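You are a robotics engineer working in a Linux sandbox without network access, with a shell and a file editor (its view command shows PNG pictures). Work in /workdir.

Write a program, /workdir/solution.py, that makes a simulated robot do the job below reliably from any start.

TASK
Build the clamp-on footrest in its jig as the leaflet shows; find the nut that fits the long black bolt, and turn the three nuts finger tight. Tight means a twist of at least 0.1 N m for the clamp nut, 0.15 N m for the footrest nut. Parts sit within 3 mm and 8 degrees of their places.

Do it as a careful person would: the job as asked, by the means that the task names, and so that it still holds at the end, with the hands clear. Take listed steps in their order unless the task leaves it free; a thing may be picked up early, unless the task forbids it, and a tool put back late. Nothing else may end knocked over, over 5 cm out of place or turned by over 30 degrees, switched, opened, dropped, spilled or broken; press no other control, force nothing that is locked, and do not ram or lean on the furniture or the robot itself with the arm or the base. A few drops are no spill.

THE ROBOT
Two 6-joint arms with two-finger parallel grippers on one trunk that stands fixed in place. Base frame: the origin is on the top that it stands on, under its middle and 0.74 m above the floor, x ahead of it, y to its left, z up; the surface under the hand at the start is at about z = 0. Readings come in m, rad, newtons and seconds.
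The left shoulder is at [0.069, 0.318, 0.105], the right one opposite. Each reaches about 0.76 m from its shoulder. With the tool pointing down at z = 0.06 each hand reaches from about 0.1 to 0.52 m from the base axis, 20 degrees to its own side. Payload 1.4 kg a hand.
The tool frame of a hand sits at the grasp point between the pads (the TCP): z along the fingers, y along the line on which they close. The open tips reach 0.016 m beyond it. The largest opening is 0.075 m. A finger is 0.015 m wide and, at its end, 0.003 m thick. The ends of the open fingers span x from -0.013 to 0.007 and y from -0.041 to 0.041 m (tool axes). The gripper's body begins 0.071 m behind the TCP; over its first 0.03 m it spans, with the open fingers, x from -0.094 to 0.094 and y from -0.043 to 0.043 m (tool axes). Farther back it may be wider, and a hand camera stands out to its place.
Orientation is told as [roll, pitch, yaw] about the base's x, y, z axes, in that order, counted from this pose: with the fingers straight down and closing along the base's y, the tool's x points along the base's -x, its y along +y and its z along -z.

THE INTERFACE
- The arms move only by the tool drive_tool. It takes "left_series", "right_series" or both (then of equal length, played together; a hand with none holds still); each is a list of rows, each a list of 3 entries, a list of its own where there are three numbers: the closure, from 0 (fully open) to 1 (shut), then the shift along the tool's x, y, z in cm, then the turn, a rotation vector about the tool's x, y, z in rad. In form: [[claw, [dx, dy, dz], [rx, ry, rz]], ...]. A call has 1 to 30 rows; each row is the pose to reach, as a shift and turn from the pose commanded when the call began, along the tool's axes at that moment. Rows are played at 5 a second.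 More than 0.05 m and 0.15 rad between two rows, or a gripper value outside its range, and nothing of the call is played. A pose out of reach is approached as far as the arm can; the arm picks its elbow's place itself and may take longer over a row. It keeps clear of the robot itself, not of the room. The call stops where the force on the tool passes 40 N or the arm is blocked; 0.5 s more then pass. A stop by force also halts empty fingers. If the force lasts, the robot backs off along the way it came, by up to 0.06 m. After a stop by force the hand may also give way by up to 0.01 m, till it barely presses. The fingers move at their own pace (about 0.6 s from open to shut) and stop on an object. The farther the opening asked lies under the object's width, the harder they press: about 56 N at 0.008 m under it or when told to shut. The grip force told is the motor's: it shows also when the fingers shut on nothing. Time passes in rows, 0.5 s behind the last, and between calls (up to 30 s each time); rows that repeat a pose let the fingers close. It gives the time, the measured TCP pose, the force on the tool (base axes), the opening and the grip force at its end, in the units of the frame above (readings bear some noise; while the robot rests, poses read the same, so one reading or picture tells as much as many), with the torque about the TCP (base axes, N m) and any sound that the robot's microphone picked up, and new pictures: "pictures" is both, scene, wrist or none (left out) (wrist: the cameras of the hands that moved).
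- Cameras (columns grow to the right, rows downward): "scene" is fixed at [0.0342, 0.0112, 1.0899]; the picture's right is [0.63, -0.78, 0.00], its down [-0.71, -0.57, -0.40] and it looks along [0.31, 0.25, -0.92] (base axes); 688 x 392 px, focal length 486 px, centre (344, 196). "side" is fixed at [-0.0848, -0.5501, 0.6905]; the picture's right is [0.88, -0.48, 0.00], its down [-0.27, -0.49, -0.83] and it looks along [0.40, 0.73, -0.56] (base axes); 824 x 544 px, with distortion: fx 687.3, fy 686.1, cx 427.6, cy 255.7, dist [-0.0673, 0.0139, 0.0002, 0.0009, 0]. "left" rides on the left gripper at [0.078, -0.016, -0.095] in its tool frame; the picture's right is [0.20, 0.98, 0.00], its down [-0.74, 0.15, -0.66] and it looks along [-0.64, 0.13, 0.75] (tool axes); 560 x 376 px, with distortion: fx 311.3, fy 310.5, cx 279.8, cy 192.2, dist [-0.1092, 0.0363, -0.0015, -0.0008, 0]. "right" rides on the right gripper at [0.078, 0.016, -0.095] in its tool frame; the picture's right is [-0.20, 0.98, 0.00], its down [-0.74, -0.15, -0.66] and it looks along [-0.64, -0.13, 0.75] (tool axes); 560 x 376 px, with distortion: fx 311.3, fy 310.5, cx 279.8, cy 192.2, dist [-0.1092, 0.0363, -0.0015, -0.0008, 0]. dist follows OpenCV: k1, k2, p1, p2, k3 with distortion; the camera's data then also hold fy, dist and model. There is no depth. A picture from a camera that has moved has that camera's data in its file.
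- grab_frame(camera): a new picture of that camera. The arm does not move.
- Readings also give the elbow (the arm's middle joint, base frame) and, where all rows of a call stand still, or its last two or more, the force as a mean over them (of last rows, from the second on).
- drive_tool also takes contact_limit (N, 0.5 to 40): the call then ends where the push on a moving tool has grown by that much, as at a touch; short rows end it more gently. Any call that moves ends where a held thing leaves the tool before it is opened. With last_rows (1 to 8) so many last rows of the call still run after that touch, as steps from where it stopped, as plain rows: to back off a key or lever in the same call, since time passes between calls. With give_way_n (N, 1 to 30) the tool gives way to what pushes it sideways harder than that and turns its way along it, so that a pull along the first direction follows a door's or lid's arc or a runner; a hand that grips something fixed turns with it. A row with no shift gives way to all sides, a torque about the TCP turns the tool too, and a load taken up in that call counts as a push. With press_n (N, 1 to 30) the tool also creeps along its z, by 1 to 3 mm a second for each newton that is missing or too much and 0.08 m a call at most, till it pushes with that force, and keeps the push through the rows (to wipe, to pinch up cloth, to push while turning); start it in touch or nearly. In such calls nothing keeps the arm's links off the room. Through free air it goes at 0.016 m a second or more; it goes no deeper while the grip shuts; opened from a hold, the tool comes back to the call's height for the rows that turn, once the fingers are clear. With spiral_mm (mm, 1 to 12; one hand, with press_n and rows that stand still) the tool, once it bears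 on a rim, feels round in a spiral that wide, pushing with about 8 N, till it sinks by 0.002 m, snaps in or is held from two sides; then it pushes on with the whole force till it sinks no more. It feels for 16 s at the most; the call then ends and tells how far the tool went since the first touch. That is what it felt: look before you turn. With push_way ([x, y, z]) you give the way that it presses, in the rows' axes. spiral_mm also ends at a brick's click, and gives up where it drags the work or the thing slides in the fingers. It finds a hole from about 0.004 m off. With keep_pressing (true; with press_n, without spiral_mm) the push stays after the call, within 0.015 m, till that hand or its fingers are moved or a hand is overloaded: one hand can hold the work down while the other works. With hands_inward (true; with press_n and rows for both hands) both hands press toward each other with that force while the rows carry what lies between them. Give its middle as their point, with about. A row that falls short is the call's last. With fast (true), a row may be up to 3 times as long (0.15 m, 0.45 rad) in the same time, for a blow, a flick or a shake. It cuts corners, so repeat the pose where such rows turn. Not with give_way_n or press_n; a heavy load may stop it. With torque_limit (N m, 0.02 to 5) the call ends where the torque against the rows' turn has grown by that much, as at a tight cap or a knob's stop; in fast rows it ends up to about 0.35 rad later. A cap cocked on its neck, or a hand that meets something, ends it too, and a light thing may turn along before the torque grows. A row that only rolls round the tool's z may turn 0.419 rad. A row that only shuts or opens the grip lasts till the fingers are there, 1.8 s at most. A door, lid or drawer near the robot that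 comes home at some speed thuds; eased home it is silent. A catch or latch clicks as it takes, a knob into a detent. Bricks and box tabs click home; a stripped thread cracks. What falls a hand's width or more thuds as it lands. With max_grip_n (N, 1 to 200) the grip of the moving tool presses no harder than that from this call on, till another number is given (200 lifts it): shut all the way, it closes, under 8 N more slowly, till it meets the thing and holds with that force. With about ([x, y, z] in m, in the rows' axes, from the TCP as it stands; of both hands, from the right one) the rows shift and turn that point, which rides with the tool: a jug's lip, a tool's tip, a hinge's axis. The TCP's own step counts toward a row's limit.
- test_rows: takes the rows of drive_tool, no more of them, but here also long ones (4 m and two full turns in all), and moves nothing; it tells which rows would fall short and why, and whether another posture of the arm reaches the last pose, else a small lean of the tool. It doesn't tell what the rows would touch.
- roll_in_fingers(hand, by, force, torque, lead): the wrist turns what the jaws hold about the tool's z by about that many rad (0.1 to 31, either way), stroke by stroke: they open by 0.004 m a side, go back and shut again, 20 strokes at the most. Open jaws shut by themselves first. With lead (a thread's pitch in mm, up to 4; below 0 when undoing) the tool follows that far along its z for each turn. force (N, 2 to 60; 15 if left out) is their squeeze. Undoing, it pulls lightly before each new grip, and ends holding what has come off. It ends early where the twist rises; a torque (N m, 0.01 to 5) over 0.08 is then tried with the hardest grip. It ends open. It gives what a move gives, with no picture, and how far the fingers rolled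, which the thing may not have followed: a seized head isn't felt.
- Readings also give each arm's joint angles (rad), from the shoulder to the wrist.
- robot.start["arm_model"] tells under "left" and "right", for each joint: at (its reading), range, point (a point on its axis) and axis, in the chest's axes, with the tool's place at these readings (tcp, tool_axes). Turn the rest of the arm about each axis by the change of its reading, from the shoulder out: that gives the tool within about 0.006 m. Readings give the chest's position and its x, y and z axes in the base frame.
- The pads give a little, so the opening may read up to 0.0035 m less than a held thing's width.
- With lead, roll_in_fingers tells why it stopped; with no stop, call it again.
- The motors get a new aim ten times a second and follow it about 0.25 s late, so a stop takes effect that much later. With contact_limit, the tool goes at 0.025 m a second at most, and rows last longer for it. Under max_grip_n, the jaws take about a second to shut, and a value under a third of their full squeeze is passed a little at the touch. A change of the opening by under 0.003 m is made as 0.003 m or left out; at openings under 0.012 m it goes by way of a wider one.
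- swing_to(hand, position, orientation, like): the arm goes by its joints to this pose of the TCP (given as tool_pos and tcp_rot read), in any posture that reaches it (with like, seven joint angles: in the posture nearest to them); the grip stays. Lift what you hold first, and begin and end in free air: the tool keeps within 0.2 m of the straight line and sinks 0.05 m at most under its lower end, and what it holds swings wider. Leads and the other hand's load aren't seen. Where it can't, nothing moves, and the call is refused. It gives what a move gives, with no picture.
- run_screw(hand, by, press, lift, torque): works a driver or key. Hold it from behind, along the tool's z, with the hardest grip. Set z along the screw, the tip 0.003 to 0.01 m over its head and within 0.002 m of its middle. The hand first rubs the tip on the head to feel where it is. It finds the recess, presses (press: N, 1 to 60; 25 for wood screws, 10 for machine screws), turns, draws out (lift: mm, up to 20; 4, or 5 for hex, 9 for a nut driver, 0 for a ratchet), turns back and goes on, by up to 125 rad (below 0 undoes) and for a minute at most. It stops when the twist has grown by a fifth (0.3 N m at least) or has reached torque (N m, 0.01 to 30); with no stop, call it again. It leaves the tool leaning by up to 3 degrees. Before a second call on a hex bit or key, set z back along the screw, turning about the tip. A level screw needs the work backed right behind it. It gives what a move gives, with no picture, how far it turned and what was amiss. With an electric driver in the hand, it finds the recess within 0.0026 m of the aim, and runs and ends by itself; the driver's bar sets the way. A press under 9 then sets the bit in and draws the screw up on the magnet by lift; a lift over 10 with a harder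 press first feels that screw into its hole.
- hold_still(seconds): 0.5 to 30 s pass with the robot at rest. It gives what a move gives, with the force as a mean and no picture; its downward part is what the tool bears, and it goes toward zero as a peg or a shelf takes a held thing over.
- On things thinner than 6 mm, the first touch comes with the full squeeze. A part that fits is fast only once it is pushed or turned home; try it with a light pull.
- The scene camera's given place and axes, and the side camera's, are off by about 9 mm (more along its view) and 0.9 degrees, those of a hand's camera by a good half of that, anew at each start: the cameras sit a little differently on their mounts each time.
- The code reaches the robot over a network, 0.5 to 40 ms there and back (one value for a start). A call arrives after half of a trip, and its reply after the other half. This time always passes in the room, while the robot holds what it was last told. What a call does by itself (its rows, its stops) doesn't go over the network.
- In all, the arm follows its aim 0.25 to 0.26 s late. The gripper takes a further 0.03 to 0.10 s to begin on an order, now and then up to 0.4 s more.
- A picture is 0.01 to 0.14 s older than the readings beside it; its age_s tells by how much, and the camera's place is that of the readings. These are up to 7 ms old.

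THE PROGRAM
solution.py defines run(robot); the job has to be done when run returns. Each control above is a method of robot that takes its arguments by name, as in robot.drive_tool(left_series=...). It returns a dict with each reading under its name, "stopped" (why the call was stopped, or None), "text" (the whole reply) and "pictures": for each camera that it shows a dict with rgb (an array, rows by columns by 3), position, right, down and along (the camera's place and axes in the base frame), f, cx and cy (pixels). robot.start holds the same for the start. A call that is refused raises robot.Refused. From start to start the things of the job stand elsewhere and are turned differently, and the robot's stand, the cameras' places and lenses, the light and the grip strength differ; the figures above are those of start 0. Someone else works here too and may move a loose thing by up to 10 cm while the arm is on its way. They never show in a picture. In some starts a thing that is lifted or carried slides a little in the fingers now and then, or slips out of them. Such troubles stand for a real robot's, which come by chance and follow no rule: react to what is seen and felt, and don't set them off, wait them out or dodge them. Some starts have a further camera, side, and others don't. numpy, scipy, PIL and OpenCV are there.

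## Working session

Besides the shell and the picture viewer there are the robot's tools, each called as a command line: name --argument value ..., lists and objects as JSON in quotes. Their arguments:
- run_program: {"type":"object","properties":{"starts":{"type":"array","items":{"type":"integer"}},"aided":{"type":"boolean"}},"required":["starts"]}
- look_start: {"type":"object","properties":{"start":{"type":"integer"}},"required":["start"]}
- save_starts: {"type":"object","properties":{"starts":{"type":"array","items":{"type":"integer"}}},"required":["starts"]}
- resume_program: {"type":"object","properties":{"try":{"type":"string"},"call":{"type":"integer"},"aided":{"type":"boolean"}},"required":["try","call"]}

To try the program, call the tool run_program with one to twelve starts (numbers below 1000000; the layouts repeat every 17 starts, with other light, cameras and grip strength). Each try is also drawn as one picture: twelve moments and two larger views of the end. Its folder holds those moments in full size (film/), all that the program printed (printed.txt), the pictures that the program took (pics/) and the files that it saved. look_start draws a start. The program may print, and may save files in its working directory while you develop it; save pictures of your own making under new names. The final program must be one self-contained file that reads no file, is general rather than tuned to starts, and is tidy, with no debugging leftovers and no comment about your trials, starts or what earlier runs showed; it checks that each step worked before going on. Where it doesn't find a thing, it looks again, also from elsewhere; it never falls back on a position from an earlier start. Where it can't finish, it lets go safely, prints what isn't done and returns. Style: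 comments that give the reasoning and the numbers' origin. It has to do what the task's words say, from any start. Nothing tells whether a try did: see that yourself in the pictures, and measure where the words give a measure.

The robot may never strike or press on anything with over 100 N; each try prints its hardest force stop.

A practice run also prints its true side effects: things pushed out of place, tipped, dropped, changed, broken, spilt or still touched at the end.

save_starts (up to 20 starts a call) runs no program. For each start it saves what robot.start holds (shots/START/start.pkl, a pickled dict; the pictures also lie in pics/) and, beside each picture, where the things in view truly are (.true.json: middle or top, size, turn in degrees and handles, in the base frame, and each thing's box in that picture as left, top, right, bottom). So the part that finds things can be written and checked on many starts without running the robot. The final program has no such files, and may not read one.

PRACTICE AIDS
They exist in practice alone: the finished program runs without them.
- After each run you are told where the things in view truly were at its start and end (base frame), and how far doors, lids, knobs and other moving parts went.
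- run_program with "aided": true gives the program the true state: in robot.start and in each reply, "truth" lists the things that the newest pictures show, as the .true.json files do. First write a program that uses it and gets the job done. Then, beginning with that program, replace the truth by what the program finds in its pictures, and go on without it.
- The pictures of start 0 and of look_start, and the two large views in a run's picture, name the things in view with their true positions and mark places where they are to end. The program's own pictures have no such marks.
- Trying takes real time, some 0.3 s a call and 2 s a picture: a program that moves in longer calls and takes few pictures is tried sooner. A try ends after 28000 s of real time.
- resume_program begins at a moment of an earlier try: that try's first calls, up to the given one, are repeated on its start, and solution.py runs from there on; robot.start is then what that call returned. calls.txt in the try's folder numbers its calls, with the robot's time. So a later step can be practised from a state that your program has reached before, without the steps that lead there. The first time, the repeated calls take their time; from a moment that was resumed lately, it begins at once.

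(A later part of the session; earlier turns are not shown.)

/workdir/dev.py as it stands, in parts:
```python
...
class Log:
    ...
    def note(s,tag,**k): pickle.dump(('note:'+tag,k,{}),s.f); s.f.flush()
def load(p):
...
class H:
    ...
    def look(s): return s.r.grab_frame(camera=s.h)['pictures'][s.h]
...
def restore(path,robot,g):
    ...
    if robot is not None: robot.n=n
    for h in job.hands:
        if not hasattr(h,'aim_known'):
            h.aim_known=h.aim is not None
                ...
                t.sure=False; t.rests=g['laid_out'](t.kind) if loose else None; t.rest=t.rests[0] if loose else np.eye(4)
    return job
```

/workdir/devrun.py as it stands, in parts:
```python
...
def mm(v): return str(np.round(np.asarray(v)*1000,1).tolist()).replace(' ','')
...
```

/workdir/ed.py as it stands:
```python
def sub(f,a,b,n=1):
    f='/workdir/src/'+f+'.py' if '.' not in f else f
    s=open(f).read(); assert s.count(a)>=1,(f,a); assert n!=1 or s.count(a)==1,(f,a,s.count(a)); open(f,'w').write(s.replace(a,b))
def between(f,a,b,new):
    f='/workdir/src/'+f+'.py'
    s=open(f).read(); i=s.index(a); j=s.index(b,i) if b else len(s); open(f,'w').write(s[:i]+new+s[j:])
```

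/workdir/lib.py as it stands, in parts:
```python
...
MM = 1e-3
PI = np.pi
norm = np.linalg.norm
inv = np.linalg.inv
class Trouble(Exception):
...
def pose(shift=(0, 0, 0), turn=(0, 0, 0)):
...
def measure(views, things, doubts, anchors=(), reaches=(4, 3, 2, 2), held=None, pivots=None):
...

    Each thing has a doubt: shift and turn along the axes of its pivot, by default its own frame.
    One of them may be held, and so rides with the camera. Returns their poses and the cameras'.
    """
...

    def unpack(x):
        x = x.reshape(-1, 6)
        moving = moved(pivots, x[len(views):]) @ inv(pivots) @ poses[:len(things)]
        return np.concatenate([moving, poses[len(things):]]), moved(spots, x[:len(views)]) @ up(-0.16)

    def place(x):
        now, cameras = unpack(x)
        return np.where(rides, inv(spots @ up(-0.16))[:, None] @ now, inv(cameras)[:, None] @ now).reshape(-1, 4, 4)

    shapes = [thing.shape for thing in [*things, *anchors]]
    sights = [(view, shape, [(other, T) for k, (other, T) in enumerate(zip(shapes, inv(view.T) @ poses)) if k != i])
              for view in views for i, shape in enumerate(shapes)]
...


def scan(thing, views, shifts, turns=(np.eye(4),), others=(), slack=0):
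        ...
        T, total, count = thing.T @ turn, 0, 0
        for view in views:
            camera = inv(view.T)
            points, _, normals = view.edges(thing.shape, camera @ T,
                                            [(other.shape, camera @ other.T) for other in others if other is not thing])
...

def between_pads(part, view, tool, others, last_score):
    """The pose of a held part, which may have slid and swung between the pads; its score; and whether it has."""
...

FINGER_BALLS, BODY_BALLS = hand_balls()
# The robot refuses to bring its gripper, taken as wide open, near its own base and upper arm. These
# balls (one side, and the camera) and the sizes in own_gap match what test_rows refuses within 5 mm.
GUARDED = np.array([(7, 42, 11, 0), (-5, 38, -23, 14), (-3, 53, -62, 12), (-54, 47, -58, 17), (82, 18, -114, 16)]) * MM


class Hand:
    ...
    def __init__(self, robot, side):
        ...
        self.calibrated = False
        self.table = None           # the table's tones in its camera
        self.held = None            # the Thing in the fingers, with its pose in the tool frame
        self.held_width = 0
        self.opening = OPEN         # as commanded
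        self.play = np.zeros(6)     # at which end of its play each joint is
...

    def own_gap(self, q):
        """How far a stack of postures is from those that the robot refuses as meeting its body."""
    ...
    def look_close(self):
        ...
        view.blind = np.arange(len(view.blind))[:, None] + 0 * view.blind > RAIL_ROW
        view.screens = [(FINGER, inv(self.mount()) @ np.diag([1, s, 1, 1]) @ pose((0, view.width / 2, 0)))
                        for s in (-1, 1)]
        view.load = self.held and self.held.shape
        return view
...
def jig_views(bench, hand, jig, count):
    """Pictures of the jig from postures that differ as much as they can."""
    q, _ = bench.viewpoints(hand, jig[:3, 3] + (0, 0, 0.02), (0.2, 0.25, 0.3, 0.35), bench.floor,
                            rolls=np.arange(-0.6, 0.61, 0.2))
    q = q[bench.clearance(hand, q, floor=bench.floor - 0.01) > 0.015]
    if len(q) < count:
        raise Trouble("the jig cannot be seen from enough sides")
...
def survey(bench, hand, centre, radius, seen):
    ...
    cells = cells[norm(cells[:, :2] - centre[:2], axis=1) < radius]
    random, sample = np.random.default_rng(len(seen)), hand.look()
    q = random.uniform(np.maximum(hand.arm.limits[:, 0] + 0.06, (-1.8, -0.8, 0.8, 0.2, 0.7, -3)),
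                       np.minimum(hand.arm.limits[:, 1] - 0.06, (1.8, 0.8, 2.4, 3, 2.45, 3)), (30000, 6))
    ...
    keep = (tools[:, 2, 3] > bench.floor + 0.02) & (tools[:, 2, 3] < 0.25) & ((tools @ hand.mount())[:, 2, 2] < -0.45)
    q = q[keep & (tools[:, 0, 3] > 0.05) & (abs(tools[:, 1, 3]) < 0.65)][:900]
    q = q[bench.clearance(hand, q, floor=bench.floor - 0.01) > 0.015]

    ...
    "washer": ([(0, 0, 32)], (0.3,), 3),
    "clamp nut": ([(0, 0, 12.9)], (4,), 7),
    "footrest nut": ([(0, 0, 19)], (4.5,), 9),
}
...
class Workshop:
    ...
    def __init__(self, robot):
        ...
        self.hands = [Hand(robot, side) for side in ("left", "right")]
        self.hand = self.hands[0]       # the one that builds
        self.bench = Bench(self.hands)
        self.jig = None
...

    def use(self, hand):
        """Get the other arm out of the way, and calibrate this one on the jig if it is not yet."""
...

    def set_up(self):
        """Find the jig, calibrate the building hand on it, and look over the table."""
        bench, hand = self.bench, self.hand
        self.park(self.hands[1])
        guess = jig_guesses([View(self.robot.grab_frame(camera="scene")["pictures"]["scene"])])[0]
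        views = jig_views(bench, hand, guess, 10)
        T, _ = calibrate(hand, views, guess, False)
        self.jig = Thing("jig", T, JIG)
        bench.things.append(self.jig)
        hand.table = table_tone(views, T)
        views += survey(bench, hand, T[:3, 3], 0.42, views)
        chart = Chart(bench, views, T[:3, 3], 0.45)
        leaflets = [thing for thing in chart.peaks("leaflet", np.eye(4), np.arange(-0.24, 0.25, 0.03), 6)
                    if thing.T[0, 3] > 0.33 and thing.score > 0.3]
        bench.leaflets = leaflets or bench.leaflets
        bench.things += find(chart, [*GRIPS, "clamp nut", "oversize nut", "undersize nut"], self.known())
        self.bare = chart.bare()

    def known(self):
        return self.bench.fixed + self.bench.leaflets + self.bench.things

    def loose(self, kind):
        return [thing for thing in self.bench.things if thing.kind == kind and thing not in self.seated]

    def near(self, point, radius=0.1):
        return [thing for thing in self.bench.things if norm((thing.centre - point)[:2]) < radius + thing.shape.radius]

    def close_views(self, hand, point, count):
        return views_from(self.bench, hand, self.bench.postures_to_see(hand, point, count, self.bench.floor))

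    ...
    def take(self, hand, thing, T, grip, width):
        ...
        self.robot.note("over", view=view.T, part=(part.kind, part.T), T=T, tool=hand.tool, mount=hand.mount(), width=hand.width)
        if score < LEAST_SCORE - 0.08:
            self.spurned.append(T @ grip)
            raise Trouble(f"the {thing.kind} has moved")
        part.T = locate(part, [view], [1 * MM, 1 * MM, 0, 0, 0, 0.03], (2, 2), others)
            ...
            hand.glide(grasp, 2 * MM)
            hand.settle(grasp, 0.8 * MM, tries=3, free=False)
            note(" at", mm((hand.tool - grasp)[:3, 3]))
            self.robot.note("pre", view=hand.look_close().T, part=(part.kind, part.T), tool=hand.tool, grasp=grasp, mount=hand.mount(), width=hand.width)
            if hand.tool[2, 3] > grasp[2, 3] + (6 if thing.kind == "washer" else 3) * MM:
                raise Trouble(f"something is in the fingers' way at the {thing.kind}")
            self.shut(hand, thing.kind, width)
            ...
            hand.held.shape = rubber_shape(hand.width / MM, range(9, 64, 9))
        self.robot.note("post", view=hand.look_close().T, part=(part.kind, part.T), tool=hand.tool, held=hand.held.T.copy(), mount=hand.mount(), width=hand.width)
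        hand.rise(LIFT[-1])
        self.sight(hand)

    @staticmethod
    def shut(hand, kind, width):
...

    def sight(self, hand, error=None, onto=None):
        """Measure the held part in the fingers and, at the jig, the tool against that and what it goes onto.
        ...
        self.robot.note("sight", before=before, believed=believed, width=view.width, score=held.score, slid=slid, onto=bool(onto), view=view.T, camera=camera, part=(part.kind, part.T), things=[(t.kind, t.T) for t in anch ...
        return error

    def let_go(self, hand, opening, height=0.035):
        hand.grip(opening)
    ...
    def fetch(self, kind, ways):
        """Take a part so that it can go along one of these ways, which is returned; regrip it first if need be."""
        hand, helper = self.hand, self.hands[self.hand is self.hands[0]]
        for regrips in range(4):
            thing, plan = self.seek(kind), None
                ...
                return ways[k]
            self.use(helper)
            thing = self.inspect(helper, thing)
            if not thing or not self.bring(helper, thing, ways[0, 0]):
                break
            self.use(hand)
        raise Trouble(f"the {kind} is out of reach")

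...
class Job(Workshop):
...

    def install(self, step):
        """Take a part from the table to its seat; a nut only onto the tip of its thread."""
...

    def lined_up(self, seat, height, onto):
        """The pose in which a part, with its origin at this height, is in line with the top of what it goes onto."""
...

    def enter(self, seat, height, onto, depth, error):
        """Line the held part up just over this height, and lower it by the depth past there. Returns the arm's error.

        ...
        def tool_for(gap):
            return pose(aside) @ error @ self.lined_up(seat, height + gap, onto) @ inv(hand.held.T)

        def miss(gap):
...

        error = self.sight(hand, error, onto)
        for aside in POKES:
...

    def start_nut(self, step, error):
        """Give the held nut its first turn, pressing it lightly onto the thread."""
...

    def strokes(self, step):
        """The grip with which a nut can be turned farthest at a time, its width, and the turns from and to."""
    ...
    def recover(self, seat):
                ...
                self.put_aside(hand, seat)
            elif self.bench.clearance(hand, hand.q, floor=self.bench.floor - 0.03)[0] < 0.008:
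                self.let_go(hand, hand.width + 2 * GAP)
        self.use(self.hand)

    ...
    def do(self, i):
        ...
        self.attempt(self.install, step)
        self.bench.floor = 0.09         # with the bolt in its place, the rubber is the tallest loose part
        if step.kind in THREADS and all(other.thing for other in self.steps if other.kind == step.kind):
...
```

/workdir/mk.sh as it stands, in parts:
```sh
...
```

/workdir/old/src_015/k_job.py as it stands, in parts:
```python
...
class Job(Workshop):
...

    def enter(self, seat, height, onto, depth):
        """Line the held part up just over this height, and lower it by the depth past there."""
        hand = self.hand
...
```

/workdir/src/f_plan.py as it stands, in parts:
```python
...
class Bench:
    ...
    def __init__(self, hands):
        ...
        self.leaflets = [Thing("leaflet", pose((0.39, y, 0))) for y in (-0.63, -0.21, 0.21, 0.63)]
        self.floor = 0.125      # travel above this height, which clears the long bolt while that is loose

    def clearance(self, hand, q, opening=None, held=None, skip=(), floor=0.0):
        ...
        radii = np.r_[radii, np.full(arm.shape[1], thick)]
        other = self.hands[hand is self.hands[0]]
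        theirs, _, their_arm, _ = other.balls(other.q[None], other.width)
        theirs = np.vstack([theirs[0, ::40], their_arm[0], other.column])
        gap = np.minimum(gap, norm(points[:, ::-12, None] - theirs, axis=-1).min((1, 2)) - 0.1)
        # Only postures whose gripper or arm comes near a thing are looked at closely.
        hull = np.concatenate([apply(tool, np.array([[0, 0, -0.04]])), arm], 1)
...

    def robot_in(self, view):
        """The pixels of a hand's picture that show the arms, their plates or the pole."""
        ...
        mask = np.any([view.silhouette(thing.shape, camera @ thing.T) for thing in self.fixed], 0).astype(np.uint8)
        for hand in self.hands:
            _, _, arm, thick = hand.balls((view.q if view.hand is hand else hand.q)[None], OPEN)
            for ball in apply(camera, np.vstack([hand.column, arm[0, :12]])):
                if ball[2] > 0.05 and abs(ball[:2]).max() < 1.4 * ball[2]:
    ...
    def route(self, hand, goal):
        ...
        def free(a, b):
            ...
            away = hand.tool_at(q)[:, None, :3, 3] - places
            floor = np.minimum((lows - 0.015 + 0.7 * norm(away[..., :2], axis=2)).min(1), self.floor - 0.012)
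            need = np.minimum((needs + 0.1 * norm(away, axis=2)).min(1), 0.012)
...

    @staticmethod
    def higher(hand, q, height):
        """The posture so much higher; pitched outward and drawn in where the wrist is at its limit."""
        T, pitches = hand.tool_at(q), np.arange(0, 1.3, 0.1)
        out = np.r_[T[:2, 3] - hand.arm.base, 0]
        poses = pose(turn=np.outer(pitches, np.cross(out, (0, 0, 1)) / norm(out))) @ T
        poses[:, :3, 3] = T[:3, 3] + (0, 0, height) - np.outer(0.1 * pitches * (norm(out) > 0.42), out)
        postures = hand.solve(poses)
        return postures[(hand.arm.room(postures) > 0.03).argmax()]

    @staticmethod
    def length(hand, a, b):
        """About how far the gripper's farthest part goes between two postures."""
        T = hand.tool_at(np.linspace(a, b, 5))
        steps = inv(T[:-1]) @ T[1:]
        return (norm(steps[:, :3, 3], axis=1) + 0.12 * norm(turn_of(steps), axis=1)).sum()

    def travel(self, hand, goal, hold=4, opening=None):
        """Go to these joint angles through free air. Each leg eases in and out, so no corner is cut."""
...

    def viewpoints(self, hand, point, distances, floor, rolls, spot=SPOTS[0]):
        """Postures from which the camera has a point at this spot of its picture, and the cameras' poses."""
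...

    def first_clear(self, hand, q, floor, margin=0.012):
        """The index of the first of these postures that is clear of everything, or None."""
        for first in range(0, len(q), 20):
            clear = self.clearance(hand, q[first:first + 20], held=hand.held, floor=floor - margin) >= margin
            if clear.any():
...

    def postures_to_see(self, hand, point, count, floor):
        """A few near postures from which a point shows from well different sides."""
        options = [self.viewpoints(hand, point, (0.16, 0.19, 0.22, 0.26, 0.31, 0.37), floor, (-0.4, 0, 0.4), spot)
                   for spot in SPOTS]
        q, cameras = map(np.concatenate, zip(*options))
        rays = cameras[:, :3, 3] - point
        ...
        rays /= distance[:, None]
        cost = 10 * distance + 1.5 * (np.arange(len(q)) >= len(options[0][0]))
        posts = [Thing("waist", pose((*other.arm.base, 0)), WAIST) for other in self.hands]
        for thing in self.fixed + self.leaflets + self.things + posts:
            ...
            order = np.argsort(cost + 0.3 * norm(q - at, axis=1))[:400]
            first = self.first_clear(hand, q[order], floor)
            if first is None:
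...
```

View /workdir/v/a.png

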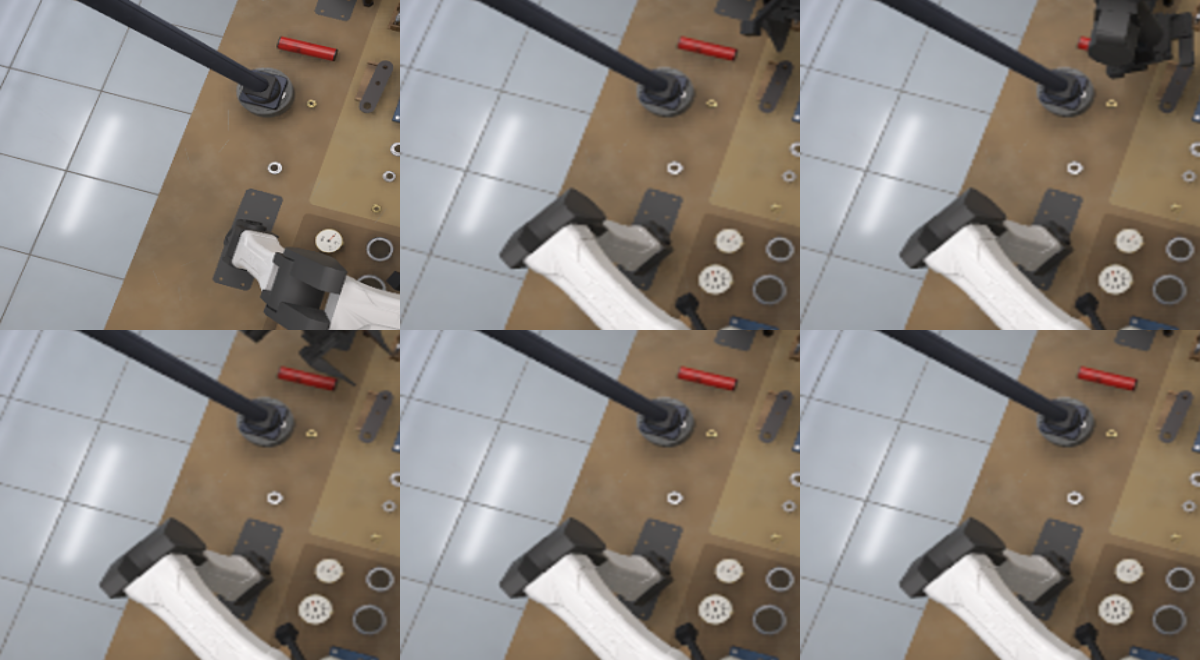

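```bash
cd /workdir; mkdir -p old/src_018; cp src/*.py old/src_018/; python3 - <<'E'
from ed import *
# ---- measure: the held thing rides with the first camera
sub('d_view','''    One of them may be held, and so rides with the camera. Returns their poses and the cameras'.''','''    One of them may be held, and so rides with the first camera. Returns their poses and the cameras'.''')
between('d_view','    def unpack(x):','    shapes = [thing.shape','''    def unpack(x):
        x = x.reshape(-1, 6)
        cameras = moved(spots, x[:len(views)]) @ up(-0.16)
        now = np.concatenate([moved(pivots, x[len(views):]) @ inv(pivots) @ poses[:len(things)], poses[len(things):]])
        return np.where(rides, cameras[0] @ inv(views[0].T) @ now, now), cameras

    def place(x):
        now, cameras = unpack(x)
        return (inv(cameras)[:, None] @ now).reshape(-1, 4, 4)

''')
between('d_view','def between_pads',None,'''def between_pads(part, views, tool, others, search):
    """The pose of a held part, which may have slid and swung between the pads, and its score.

    Without the search, it is only sought close to where it was.
    """
    pads = tool @ up(0.008)

    def refined(T, doubt):
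        trial = Thing(part.kind, T, part.shape)
        trial.T = locate(trial, views, [doubt, 0.3 * MM, doubt, 0.01, 20 * doubt, 0.015], (6, 4, 3, 2, 2), others, pads)
        return trial.T, scan(trial, views, np.zeros((1, 3)))[1]     # hiding behind the others is no gain

    def merit(trial):
        """Small slides are likelier than large ones."""
        off = inv(pads) @ trial[0] @ inv(part.T) @ pads
        return trial[1] - 0.2 * norm(turn_of(off)) - 3 * norm(off[:3, 3])

    trials = [refined(part.T, 1.5 * MM)]
    if search:
        shifts = grid(np.arange(-24, 24.1, 1.2), [0], np.arange(-12, 30.1, 1.2)) @ tool[:3, :3].T * MM
        swings = inv(part.T) @ pads @ about("y", np.arange(-0.45, 0.46, 0.03)) @ inv(pads) @ part.T
        rough = [scan(part, views, shifts, [swing], slack=1.2 * MM) for swing in swings]
        trials += [refined(T, 2 * MM) for T, _ in sorted(rough, key=merit)[-5:]]
    return max(trials, key=merit)
''')
# ---- hand
sub('e_hand','''FINGER_BALLS, BODY_BALLS = hand_balls()
''','''FINGER_BALLS, BODY_BALLS = hand_balls()
BODY = Shape([box(-94, 8, -43, 43, -104, -71), cylinder(34, -170, -104, x=-44, n=8), box(10, 105, -35, 35, -140, -85)], step=20)
# A few large balls round the open gripper, for keeping the two arms apart.
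BULK = np.array([(x, s * y, z, r) for s in (-1, 1) for x, y, z, r in (
    (-4, 26, -4, 28), (-22, 32, -42, 40), (-66, 24, -78, 42), (-8, 24, -82, 36), (-44, 0, -122, 42), (66, 8, -110, 46))]) * MM
''')
sub('e_hand','''        self.table = None           # the table's tones in its camera
''','''        self.table = None           # the table's tones in its camera
        self.sample = None          # one of its views, with the fingers open
        self.floor = 0.125          # it travels above this height, which clears the long bolt while that is loose
''')
sub('e_hand','''    def own_gap(self, q):''','''    def bulk(self, q):
        """The middles and radii of a few balls that cover the whole arm, at a stack of joint angles."""
        _, _, arm, thick = self.balls(q, OPEN)
        middles = np.concatenate([apply(self.tool_at(q), BULK[:, :3]), arm], 1)
        return middles, np.r_[BULK[:, 3], np.full(arm.shape[1], thick + 0.005)]

    def screens(self, tool):
        """The gripper's shapes and their poses."""
        return [(FINGER, tool @ np.diag([1, s, 1, 1]) @ pose((0, self.width / 2, 0))) for s in (-1, 1)] + [(BODY, tool)]

    def own_gap(self, q):''')
sub('e_hand','''        view.screens = [(FINGER, inv(self.mount()) @ np.diag([1, s, 1, 1]) @ pose((0, view.width / 2, 0)))
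                        for s in (-1, 1)]
''','''        view.screens = self.screens(inv(self.mount()))[:2]
''')
# ---- bench
sub('f_plan','''        self.floor = 0.125      # travel above this height, which clears the long bolt while that is loose
''','''        # The long bolt may stand so near the left arm's base that the upper arm knocks it over when it leans
        # out by 0.6 rad. So it leans less till that place has been seen.
        self.lean = 0.4
''')
between('f_plan','''        other = self.hands[hand is self.hands[0]]
''','''        # Only postures whose''','''        gap = np.minimum(gap, self.apart(hand, q[ok]) - 0.02)
        if hand is self.hands[0]:
            gap[q[ok, 1] > max(self.lean, hand.q[1] + 0.01)] = 0
''')
sub('f_plan','''    def robot_in(self, view):''','''    def apart(self, hand, q, other_q=None):
        """How far a stack of postures keeps from the other arm."""
        other = self.hands[hand is self.hands[0]]
        ours, radii = hand.bulk(q)
        theirs, their_radii = other.bulk(np.atleast_2d(other.q if other_q is None else other_q))
        return np.min([(norm(ours[:, :, None] - balls, axis=-1) - radii[:, None] - their_radii).min((1, 2))
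                       for balls in theirs], 0)

    def robot_in(self, view):''')
sub('f_plan','self.floor - 0.012','hand.floor - 0.012')
between('f_plan','    def viewpoints(','    def first_clear','''    @staticmethod
    def viewpoints(hand, point, distances, spot=SPOTS[0], lowest=0.6):
        """Postures from which the camera has a point at this spot of its picture, and the cameras' poses.

        The camera looks down by the lowest angle or more.
        """
        heading, dip, spin, distance = grid(np.arange(-PI, PI, 0.3), np.arange(lowest, 1.5, 0.17),
                                            np.arange(-PI, PI, 0.35), distances).T
        ray = np.array((*spot, 1)) / norm((*spot, 1))
        cameras = (pose(point) @ about("z", heading) @ about("y", PI / 2 + dip) @ about("z", spin) @ up(-distance)
                   @ pose(turn=np.cross(ray, (0, 0, 1)) / np.sinc(np.arccos(ray[2]) / PI)))
        tools = cameras @ inv(hand.mount())
        q = hand.solve(tools)
        keep = np.flatnonzero((hand.arm.room(q) > 0.06) & (abs(q[:, 4] - PI / 2) < 1) & (tools[:, 2, 3] > hand.floor + TIP))
        keep = keep[hand.own_gap(q[keep]) > 0.025]
        return q[keep], cameras[keep]

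''')
sub('f_plan','''    def first_clear(self, hand, q, floor, margin=0.012):''','''    def first_clear(self, hand, q, margin=0.012):''')
sub('f_plan','floor=floor - margin','floor=hand.floor - margin')
sub('f_plan','def postures_to_see(self, hand, point, count, floor):','def postures_to_see(self, hand, point, count):')
sub('f_plan','''        options = [self.viewpoints(hand, point, (0.16, 0.19, 0.22, 0.26, 0.31, 0.37), floor, (-0.4, 0, 0.4), spot)
                   for spot in SPOTS]
''','''        options = [self.viewpoints(hand, point, (0.16, 0.19, 0.22, 0.26, 0.31, 0.37), spot) for spot in SPOTS]
''')
sub('f_plan','''        cost = 10 * distance + 1.5 * (np.arange(len(q)) >= len(options[0][0]))
''','''        cost = 10 * distance + 1.5 * (np.arange(len(q)) >= len(options[0][0])) + 0.5 * (q[:, 4] - PI / 2) ** 2
''')
sub('f_plan','self.first_clear(hand, q[order], floor)','self.first_clear(hand, q[order])')
s=open('src/f_plan.py').read()+'''
    def posture_to_watch(self, watcher, hand, way):
        """A posture from which to see the jig and what the other hand holds, as that goes through these postures.

        It is to tell how far the part is from the holding hand's own camera, so it looks across that one's view.
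        """
        held, tools, jig = hand.held, hand.tool_at(way), next(thing for thing in self.things if thing.kind == "jig")
        every = slice(None, None, len(held.shape.points) // 40 + 1)
        points = apply(tools @ held.T, held.shape.points[every])
        middle, marks = points[0].mean(0), apply(jig.T, JIG.points[::10])
        options = [self.viewpoints(watcher, (middle + jig.centre) / 2, np.arange(0.2, 0.5, 0.04), spot, 0.25) for spot in SPOTS[:2]]
        q, cameras = map(np.concatenate, zip(*options))

        def shown(points):
            local = apply(inv(cameras), points.reshape(-1, 3))
            return (watcher.sample.shows(watcher.sample.pixels(local)) & (local[..., 2] > 0.1)).mean(1)

        rays, theirs = cameras[:, :3, 3] - middle, (tools[0] @ hand.mount())[:3, 3] - middle
        merit = norm(np.cross(rays, theirs), axis=1) / norm(rays, axis=1) ** 2 * shown(points) ** 2 * shown(marks)
        order = np.argsort(-merit)[:1500]
        order = order[self.apart(watcher, q[order], way) > 0.05][:300]
        for i in order:
            hidden = np.zeros(points.shape[1], bool)
            for shape, T in hand.screens(tools[0]) + [(thing.shape, thing.T) for thing in self.fixed + self.things]:
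                hidden |= shape.hides(apply(inv(T), cameras[i, None, :3, 3])[0], apply(inv(T), points[0]), 0)
            merit[i] *= 1 - hidden.mean()
        order = order[np.argsort(-merit[order])]
        first = self.first_clear(watcher, q[order])
        if first is None:
            raise Trouble(f"the {watcher.side} hand cannot get a view of the jig")
        return q[order[first]]
'''
open('src/f_plan.py','w').write(s)
# ---- calibration
between('g_calib','    q, _ = bench.viewpoints(hand, jig','    if len(q) < count:','''    for lowest, farthest in ((0.6, 0.36), (0.4, 0.46)):       # lower and farther only if the jig is out of reach
        q, _ = bench.viewpoints(hand, jig[:3, 3] + (0, 0, 0.02), np.arange(0.2, farthest, 0.05), lowest=lowest)
        q = q[::len(q) // 1200 + 1]
        q = q[bench.clearance(hand, q, floor=hand.floor - 0.01) > 0.015]
        if len(q) > 20 * count:
            break
''')
sub('g_calib','bench.floor','hand.floor',0)
sub('g_calib','''    random, sample = np.random.default_rng(len(seen)), hand.look()
''','''    random, sample = np.random.default_rng(len(seen)), hand.sample
''')
sub('g_calib','''    for view in views:
        hand.place_camera(view)
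''','''    for view in views:
        hand.sample = hand.place_camera(view)
''')
sub('g_calib','''    q = q[keep & (tools[:, 0, 3] > 0.05) & (abs(tools[:, 1, 3]) < 0.65)][:900]
''','''    q = q[keep & (tools[:, 0, 3] > 0.05) & (abs(tools[:, 1, 3]) < 0.65)][:1000]
    q = q[hand.own_gap(q) > 0.03]
''')
sub('i_grip','"clamp nut": ([(0, 0, 12.9)], (4,), 7)','"clamp nut": ([(0, 0, 12.9)], (5.5,), 6)')
sub('i_grip','"footrest nut": ([(0, 0, 19)], (4.5,), 9)','"footrest nut": ([(0, 0, 19)], (6,), 8)')
# ---- workshop
sub('j_work','''        self.hand = self.hands[0]       # the one that builds
''','''        self.hand, self.helper = self.hands     # one builds; the other watches, and hands over what is out of reach
''')
between('j_work','    def use(self, hand):','    def known(self):','''    def set_up(self):
        """Find the jig, calibrate both hands on it, and look over the table."""
        bench, hand, helper = self.bench, self.hand, self.helper
        self.park(helper)
        guess = jig_guesses([View(self.robot.grab_frame(camera="scene")["pictures"]["scene"])])[0]
        views = jig_views(bench, hand, guess, 10)
        T, _ = calibrate(hand, views, guess, False)
        self.jig = Thing("jig", T, JIG)
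        bench.things = [self.jig]
        hand.table = table_tone(views, T)
        views += survey(bench, hand, hand.arm.base, 0.15, views)
        bench.things += [thing for thing in find(Chart(bench, views, hand.arm.base, 0.17), ["bolt"], self.known())
                         if thing.score > 0.5]
        note("near bolt", [(mm(t.centre), t.score) for t in bench.things[1:]])
        bench.lean = np.inf
        views += survey(bench, hand, T[:3, 3], 0.42, views)
        chart = Chart(bench, views, T[:3, 3], 0.45)
        leaflets = [thing for thing in chart.peaks("leaflet", np.eye(4), np.arange(-0.24, 0.25, 0.03), 6)
                    if thing.T[0, 3] > 0.33 and thing.score > 0.3]
        bench.leaflets, bench.things = leaflets or bench.leaflets, [self.jig]
        bench.things += find(chart, [*GRIPS, "clamp nut", "oversize nut", "undersize nut"], self.known())
        self.bare = chart.bare()
        self.park(hand)
        views = jig_views(bench, helper, T, 10)
        note("right", len(views), calibrate(helper, views, T, True)[1])
        helper.table = table_tone(views, T)
        self.park(helper)

''')
sub('j_work','self.bench.postures_to_see(hand, point, count, self.bench.floor)','self.bench.postures_to_see(hand, point, count)')
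sub('j_work','''        if score < LEAST_SCORE - 0.08:
            self.spurned.append(T @ grip)
''','''        if score < 0.6 * thing.score:
''')
sub('j_work','''            hand.settle(grasp, 0.8 * MM, tries=3, free=False)
''','''            if thing.kind == "washer":      # it is thinner than the arm's error, so the fingers feel for the table
                hand.glide(up(-3 * MM) @ grasp, 1.5 * MM, free=False)
            else:
                hand.settle(grasp, 0.8 * MM, tries=3, free=False)
''')
sub('j_work','''            self.robot.note("pre", view=hand.look_close().T, part=(part.kind, part.T), tool=hand.tool, grasp=grasp, mount=hand.mount(), width=hand.width)
            if hand.tool[2, 3] > grasp[2, 3] + (6 if thing.kind == "washer" else 3) * MM:
''','''            if hand.tool[2, 3] > grasp[2, 3] + 5 * MM:
''')
between('j_work','''        self.robot.note("post"''','''    @staticmethod
    def shut''','''        hand.rise(LIFT[-1])
        self.look_at_held(hand)

''')
between('j_work','    def sight(self','    def let_go','''    @staticmethod
    def still_held(hand):
        if hand.width < hand.held_width - 3 * MM:
            raise Trouble(f"the {hand.held.kind} has slipped out")

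    def look_at_held(self, hand):
        """See whether the held part has slid down. More than that cannot be told from one picture."""
        self.still_held(hand)
        part, views = Thing(hand.held.kind, hand.tool @ hand.held.T, hand.held.shape), [hand.look_close()]
        near = scan(part, views, square(1 * MM, 0.5 * MM, np.arange(-4, 4.1, 0.5) * MM))
        far = scan(part, views, square(1 * MM, 0.5 * MM, np.arange(-30, -4, 0.5) * MM))
        note(" held %.2f %.2f" % (near[1], far[1]), mm((near[0] - part.T)[2, 3]), mm((far[0] - part.T)[2, 3]))
        if far[1] > near[1] + 0.05:
            hand.held.T = inv(hand.tool) @ far[0]

''')
sub('j_work','''        self.sight(hand)
        hand.glide(up(0.006)''','''        self.look_at_held(hand)
        hand.glide(up(0.006)''')
sub('j_work','''        hand, helper = self.hand, self.hands[self.hand is self.hands[0]]
''','''        hand, helper = self.hand, self.helper
''')
sub('j_work','''            self.use(helper)
''','''            self.park(hand)
''')
sub('j_work','''            self.use(hand)
''','''            self.park(helper)
''')
# ---- job
between('k_job','    def install(self, step):','    def lined_up','''    def sight(self, onto=None):
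        """Measure the held part, the tool and what the part goes onto against the jig, with both hands' cameras."""
        hand, held, helper = self.hand, self.hand.held, self.helper
        self.still_held(hand)
        targets = [onto] if onto else []
        anchors = [thing for thing in [self.jig, *self.seated] if thing is not onto]
        views = [hand.look_close(), helper.look()]
        believed = np.array([view.T for view in views])

        def place(cameras):
            views[0].T, views[1].T = cameras
            tool = cameras[0] @ inv(hand.mount())
            views[1].screens = hand.screens(inv(cameras[1]) @ tool)
            return tool, Thing(held.kind, tool @ held.T, held.shape)

        tool, part = place(inv([hand.error, helper.error]) @ believed)
        if not held.score:      # the first time, the cameras may be some millimetres off
            tool, part = place(measure(views, [], [], anchors + targets, (10, 8, 6, 4, 3, 2))[1])
        T, score = between_pads(part, views, tool, anchors + targets, False)
        search = not held.score or score < held.score - 0.04
        part.T, held.score = between_pads(part, views, tool, anchors + targets, True) if search else (T, score)
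        doubts = [[0.8 * MM, 0.3 * MM, 0.8 * MM, 0.01, 0.015, 0.015]] + [[0.3 * MM] * 2 + [0] + [0.005] * 3] * len(targets)
        poses, cameras = measure(views, [part, *targets], doubts, anchors, (5, 4, 3, 2, 2), part,
                                 [tool @ up(0.008)] + [thing.T for thing in targets])
        before = held.T
        held.T = hand.mount() @ inv(cameras[0]) @ poses[0]
        if onto:
            onto.T = poses[1]
        hand.error, helper.error = believed @ inv(cameras)
        note(" sight %.2f" % held.score, "S" * search, mm((held.T - before)[:3, 3]), mm(turn_of(held.T @ inv(before))), "arm", mm((hand.error @ poses[0] - poses[0])[:3, 3]), mm((helper.error @ poses[0] - poses[0])[:3, 3]))
        self.robot.note("sight2", before=before, believed=believed, width=hand.width, score=held.score, onto=bool(onto), cameras=cameras, part=(part.kind, poses[0]), things=[(t.kind, t.T) for t in anchors + targets], mount=hand.mount())

    def tool_for(self, T):
        """Where to send the tool, for the held part to get to T."""
        return self.hand.error @ T @ inv(self.hand.held.T)

    def install(self, step):
        """Take a part from the table to its seat; a nut only onto the tip of its thread."""
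        hand, bench, kind = self.hand, self.bench, step.kind
        way = self.fetch(kind, self.ways(step))
        hand.error = self.helper.error = np.eye(4)
        seat = way[0]
        hover = step.stops[0][0] * MM + 0.012 - seat[2, 3]
        # It may slide down on the way, so it arrives as much higher as the arm allows.
        path = hand.solve(self.tool_for(up(np.r_[hover - 0.012, 0, hover + np.arange(0, 0.03, 0.005)]) @ seat))
        path = path[np.cumprod(hand.arm.room(path) > 0.02).astype(bool)]
        if len(path) < 3:
            raise Trouble(f"the {kind} has slid too far in the fingers")
        bench.travel(hand, path[-1])
        bench.travel(self.helper, bench.posture_to_watch(self.helper, hand, path[[0, 1, -1]]))
        for height, onto in step.stops:
            self.enter(seat, height * MM, self.part(onto), THREADS[kind][1] if kind in THREADS else 6 * MM)
        if kind in THREADS:
            T = self.start_nut(step)
        else:
            T = self.push_home(seat)
        step.thing = Thing(kind, T)
        self.let_go(hand, hand.width + 2 * GAP, hover + 0.03)
        bench.things.append(step.thing)
        self.seated.append(step.thing)
        self.park(self.helper)
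        self.check(step)

    def push_home(self, seat):
        """Lower the held part to its seat, and return its pose. Where it sticks, it may slide in the fingers instead."""
        hand = self.hand
        for _ in range(3):
            self.lower(self.tool_for(seat), 1.5 * MM, (0, 1, 2, 3))
            self.sight()
            T = inv(hand.error) @ hand.tool @ hand.held.T
            note(" down", mm((inv(seat) @ T)[:3, 3]), mm(turn_of(inv(seat) @ T)), hand.reply["left_force"])
            if T[2, 3] < seat[2, 3] + 2.5 * MM:
                return T
        raise Trouble(f"the {hand.held.kind} does not go down")

''')
sub('k_job','''    def enter(self, seat, height, onto, depth, error):
        """Line the held part up just over this height, and lower it by the depth past there. Returns the arm's error.''','''    def enter(self, seat, height, onto, depth):
        """Line the held part up just over this height, and lower it by the depth past there.''')
sub('k_job','''            return pose(aside) @ error @ self.lined_up(seat, height + gap, onto) @ inv(hand.held.T)
''','''            return self.tool_for(pose(aside) @ self.lined_up(seat, height + gap, onto))
''')
sub('k_job','error = self.sight(hand, error, onto)','self.sight(onto)',0)
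sub('k_job','''                return error
''','''                return
''')
between('k_job','    def start_nut(self','    def strokes','''    def start_nut(self, step):
        """Give the held nut its first turn, pressing it lightly onto the thread. Returns its pose."""
        hand = self.hand
        nut = hand.tool @ hand.held.T
        axis = pose(nut[:3, 3]) @ about("z", yaw_of(nut))
        path = hand.solve(up(-2 * MM) @ axis @ about("z", -np.arange(1, 19) * PI / 27) @ inv(hand.held.T))
        free = (hand.arm.room(path) > 0.02) & (self.bench.clearance(hand, path, hand.width + 2 * GAP) > 0)
        path = path[np.cumprod(free).astype(bool)]
        if len(path):
            hand.follow(path, free=False)
        note(" nut on", mm(inv(self.jig.T) @ inv(hand.error) @ nut[:, 3]), len(path))
        place = (inv(hand.error) @ nut)[:3, 3] - (0, 0, THREADS[step.kind][0] * len(path) / 54)
        return pose(place) @ about("z", yaw_of(inv(hand.error) @ hand.tool @ hand.held.T))

''')
sub('k_job','''        for hand in self.hands:
            if hand.held:
                hand.grip''','''        if not self.helper.held and self.bench.lowest(self.helper, self.helper.q[None])[0] > 0.08:
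            self.park(self.helper)
        for hand in self.hands:
            if hand.held:
                hand.grip''')
sub('k_job','floor=self.bench.floor - 0.03','floor=0.06')
sub('k_job','self.use(self.hand)','self.park(self.helper)')
sub('k_job','self.bench.floor = 0.09 ','self.hand.floor = 0.09  ')
sub('e_hand','''        self.held = None            # the Thing''','''        self.error = np.eye(4)      # at the jig: what a pose has to be multiplied by, for the tool to get there
        self.held = None            # the Thing''')
s=open('dev.py').read(); s=s[:s.index("    for h in job.hands:\n        if not hasattr")]+"    return job\n"; open('dev.py','w').write(s)
E
./mk.sh - 10 "Job.tighten=lambda s,st:None"; grep -n "bench.floor\|self.floor\|\.use(" src/*.py | cut -c1-140
cat > t4.py <<'E'
from offl import *
import pickle
def start(l): return pickle.load(open(f'shots/{l}/start.pkl','rb'))
lib.Hand.allowed=lambda s,q: s.own_gap(q).min()>0.002
lib.views_from=lambda b,h,q: q
for l in eval(sys.argv[1]):
    R=Fake(start(l)); R.next=R.start; job=Job(R); hs=job.hands; B=job.bench; h=hs[0]; hs[1].calibrated=True; hs[1].sample=hs[1].look(); park=np.array([-0.5,-0.3,1.75,1.2,PI/2,0]); hs[1].q=park; h.q=park*(-1,1,1,1,1,1)
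    T,J=truth(l); jig=pose(J); TT=true_things('start%d'%l,jig); job.jig=Thing('jig',jig,JIG); t0=time.time()
    o=['L',np.ptp(jig_views(B,h,jig,10),axis=0).round(1)]; B.lean=9
    B.leaflets=[Thing('leaflet',pose((max(J[0]+.12,max(t.T[0,3] for t in TT)+.025),y,0))) for y in(-.21,.21,.63)]
    B.things=[job.jig,Thing('rest',jig@pose((-.12,-.002,0))@about('z',PI/2))]+TT
    o+=['R',np.ptp(jig_views(B,hs[1],jig,10),axis=0).round(1)]
    for step in job.steps:
        k=step.kind; t=[t for t in TT if t.kind==k][0]; TT.remove(t)
        t.T[2,3]={'bracket':.0101,'tube':.014,'U-bolt':.003}.get(k,0)
        e=[raised(t.T@twins(k),LIFT),job.ways(step)]
        p=plan_grip(B,h,grips(k),e); nv=len(B.postures_to_see(h,t.centre,3)); t.rest=resting(k)
        if not p or nv<3: o.append('**%s v%d'%(k[:3],nv))
        B.things.remove(t); h.floor=.09; q0=h.q
        if p:
            seat=e[1][p[3][1],0]; h.held=Thing(k,inv(p[1])); h.width=p[2]; hover=step.stops[0][0]*MM+.012-seat[2,3]
            path=h.solve(up(np.r_[hover-.012,0,hover])@seat@p[1]); h.q=path[-1]
            q=B.posture_to_watch(hs[1],h,path); B.route(hs[1],q); c=(h.tool_at(path[0])@h.held.T@np.r_[h.held.shape.centre,1])[:3]
            a=(hs[1].tool_at(q)@hs[1].mount())[:3,3]-c; b=(h.tool_at(path[0])@h.mount())[:3,3]-c
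            o.append('%s %.0f/%.0f'%(k[:2],norm(a)*100,np.degrees(np.arccos(a@b/norm(a)/norm(b))))); h.held=None; h.q=q0
        t.T=jig@step.seat; B.things.append(t)
    print(l,'%.0fs'%(time.time()-t0),*o)
E
(python3 t4.py "[0,5,8]" > /tmp/a.txt 2>&1 &  python3 t4.py "[1,15,14]" > /tmp/b.txt 2>&1; wait); cat /tmp/a.txt /tmp/b.txt | tail -20
```

```text
src/e_hand.py:60:        self.floor = 0.125          # it travels above this height, which clears the long bolt while that is loose
Traceback (most recent call last):
  File "/workdir/t4.py", line 12, in <module>
    o+=['R',np.ptp(jig_views(B,hs[1],jig,10),axis=0).round(1)]
                   ~~~~~~~~~^^^^^^^^^^^^^^^^
  File "/workdir/lib.py", line 1176, in jig_views
    raise Trouble("the jig cannot be seen from enough sides")
lib.Trouble: the jig cannot be seen from enough sides
Traceback (most recent call last):
  File "/workdir/t4.py", line 12, in <module>
    o+=['R',np.ptp(jig_views(B,hs[1],jig,10),axis=0).round(1)]
                   ~~~~~~~~~^^^^^^^^^^^^^^^^
  File "/workdir/lib.py", line 1176, in jig_views
    raise Trouble("the jig cannot be seen from enough sides")
lib.Trouble: the jig cannot be seen from enough sides
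```

```bash
cd /workdir; cat > t15.py <<'E'
exec(open('t4.py').read().split("for l in eval")[0])
for l in (0,1,14,8):
    R=Fake(start(l)); job=Job(R); hs=job.hands; B=job.bench; h=hs[1]; hs[0].q=np.array([0.5,-0.3,1.75,1.2,PI/2,0])
    T,J=truth(l); TT=true_things('start%d'%l,pose(J))
    B.leaflets=[Thing('leaflet',pose((max(J[0]+.12,max(t.T[0,3] for t in TT)+.025),y,0))) for y in(-.21,.21,.63)]
    for low in (.6,.4,.25):
        o=[]
        for d in np.arange(.2,.6,.05):
            q,c=B.viewpoints(h,J+(0,0,.02),[d],lowest=low); o.append((len(q),int((B.clearance(h,q,floor=.115)>.015).sum()) if len(q) else 0))
        print(l,J,low,*o)
E
python3 t15.py
```

```text
0 [0.35 0.38 0.  ] 0.6 (0, 0) (0, 0) (12, 0) (40, 0) (46, 0) (43, 0) (41, 0) (32, 4)
0 [0.35 0.38 0.  ] 0.4 (0, 0) (0, 0) (14, 0) (44, 0) (75, 0) (86, 1) (85, 11) (73, 25)
0 [0.35 0.38 0.  ] 0.25 (0, 0) (0, 0) (12, 0) (43, 0) (82, 0) (82, 2) (88, 7) (94, 22)
1 [0.35 0.43 0.  ] 0.6 (0, 0) (0, 0) (3, 0) (23, 0) (29, 0) (30, 0) (27, 0) (25, 0)
1 [0.35 0.43 0.  ] 0.4 (0, 0) (0, 0) (3, 0) (27, 0) (54, 0) (67, 0) (70, 1) (64, 6)
1 [0.35 0.43 0.  ] 0.25 (0, 0) (0, 0) (3, 0) (25, 0) (58, 0) (66, 0) (72, 1) (85, 5)
14 [0.35 0.23 0.  ] 0.6 (0, 0) (11, 0) (92, 0) (124, 4) (108, 22) (83, 35) (61, 33) (42, 24)
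14 [0.35 0.23 0.  ] 0.4 (0, 0) (12, 0) (100, 0) (128, 5) (147, 25) (129, 50) (99, 51) (74, 37)
14 [0.35 0.23 0.  ] 0.25 (0, 0) (11, 0) (98, 0) (128, 5) (147, 29) (128, 52) (105, 48) (88, 41)
8 [0.35 0.13 0.  ] 0.6 (0, 0) (49, 0) (174, 20) (163, 59) (121, 70) (80, 58) (49, 38) (18, 14)
8 [0.35 0.13 0.  ] 0.4 (0, 0) (45, 0) (177, 21) (171, 65) (158, 79) (121, 76) (77, 52) (29, 21)
8 [0.35 0.13 0.  ] 0.25 (0, 0) (46, 0) (178, 18) (165, 65) (161, 81) (113, 75) (80, 53) (30, 20)
```

```bash
cd /workdir; cat > t15.py <<'E'
exec(open('t4.py').read().split("for l in eval")[0])
for l in (1,14):
    R=Fake(start(l)); job=Job(R); hs=job.hands; B=job.bench; h=hs[1]; hs[0].q=np.array([0.5,-0.3,1.75,1.2,PI/2,0])
    T,J=truth(l); TT=true_things('start%d'%l,pose(J))
    LF=[Thing('leaflet',pose((max(J[0]+.12,max(t.T[0,3] for t in TT)+.025),y,0))) for y in(-.21,.21,.63)]
    for d in (.3,.35,.4):
        q,c=B.viewpoints(h,J+(0,0,.02),[d],lowest=.3); g,rad,arm,th=h.balls(q,.075)
        i=np.argsort(q[:,1])[[0,len(q)//2]]
        print(l,d,len(q),'grip',((g[...,2]-rad).min(1)>.13).sum(),'arm',(arm[:,3:,2].min(1)-th>.125).sum(),'apart',(B.apart(h,q)>.035).sum(),q[i],h.tool_at(q[i])[:,:3,3])
E
python3 t15.py
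```

```text
1 0.3 4 grip 0 arm 4 apart 0 [[1.16 0.75 1.22 0.17 1.46 1.99]
 [1.26 0.96 0.69 0.63 1.7  1.92]] [[0.27 0.32 0.14]
 [0.25 0.35 0.15]]
1 0.35 27 grip 3 arm 23 apart 0 [[ 1.22  0.52  1.71 -0.24  1.54  1.96]
 [ 1.34  0.82  0.83  0.66  1.78  1.6 ]] [[0.23 0.28 0.15]
 [0.2  0.33 0.16]]
1 0.4 50 grip 24 arm 49 apart 0 [[ 1.26  0.34  1.93 -0.28  1.55  1.58]
 [ 1.17  0.63  0.97  0.68  1.4   1.67]] [[0.19 0.24 0.15]
 [0.23 0.28 0.22]]
14 0.3 108 grip 41 arm 108 apart 3 [[ 0.91  0.12  2.15 -0.09  1.26  1.85]
 [ 1.15  0.58  1.01  1.1   1.69 -0.26]] [[0.27 0.12 0.14]
 [0.28 0.12 0.15]]
14 0.35 147 grip 98 arm 146 apart 25 [[ 0.95 -0.12  2.49 -0.37  1.31  1.85]
 [ 1.25  0.37  1.25  0.98  1.75  0.96]] [[0.23 0.08 0.15]
 [0.2  0.15 0.18]]
14 0.4 138 grip 110 arm 138 apart 59 [[ 0.97 -0.36  2.62 -0.25  1.29  1.47]
 [ 1.5   0.17  1.6   0.87  2.31 -1.33]] [[0.19 0.04 0.15]
 [0.23 0.08 0.22]]
```

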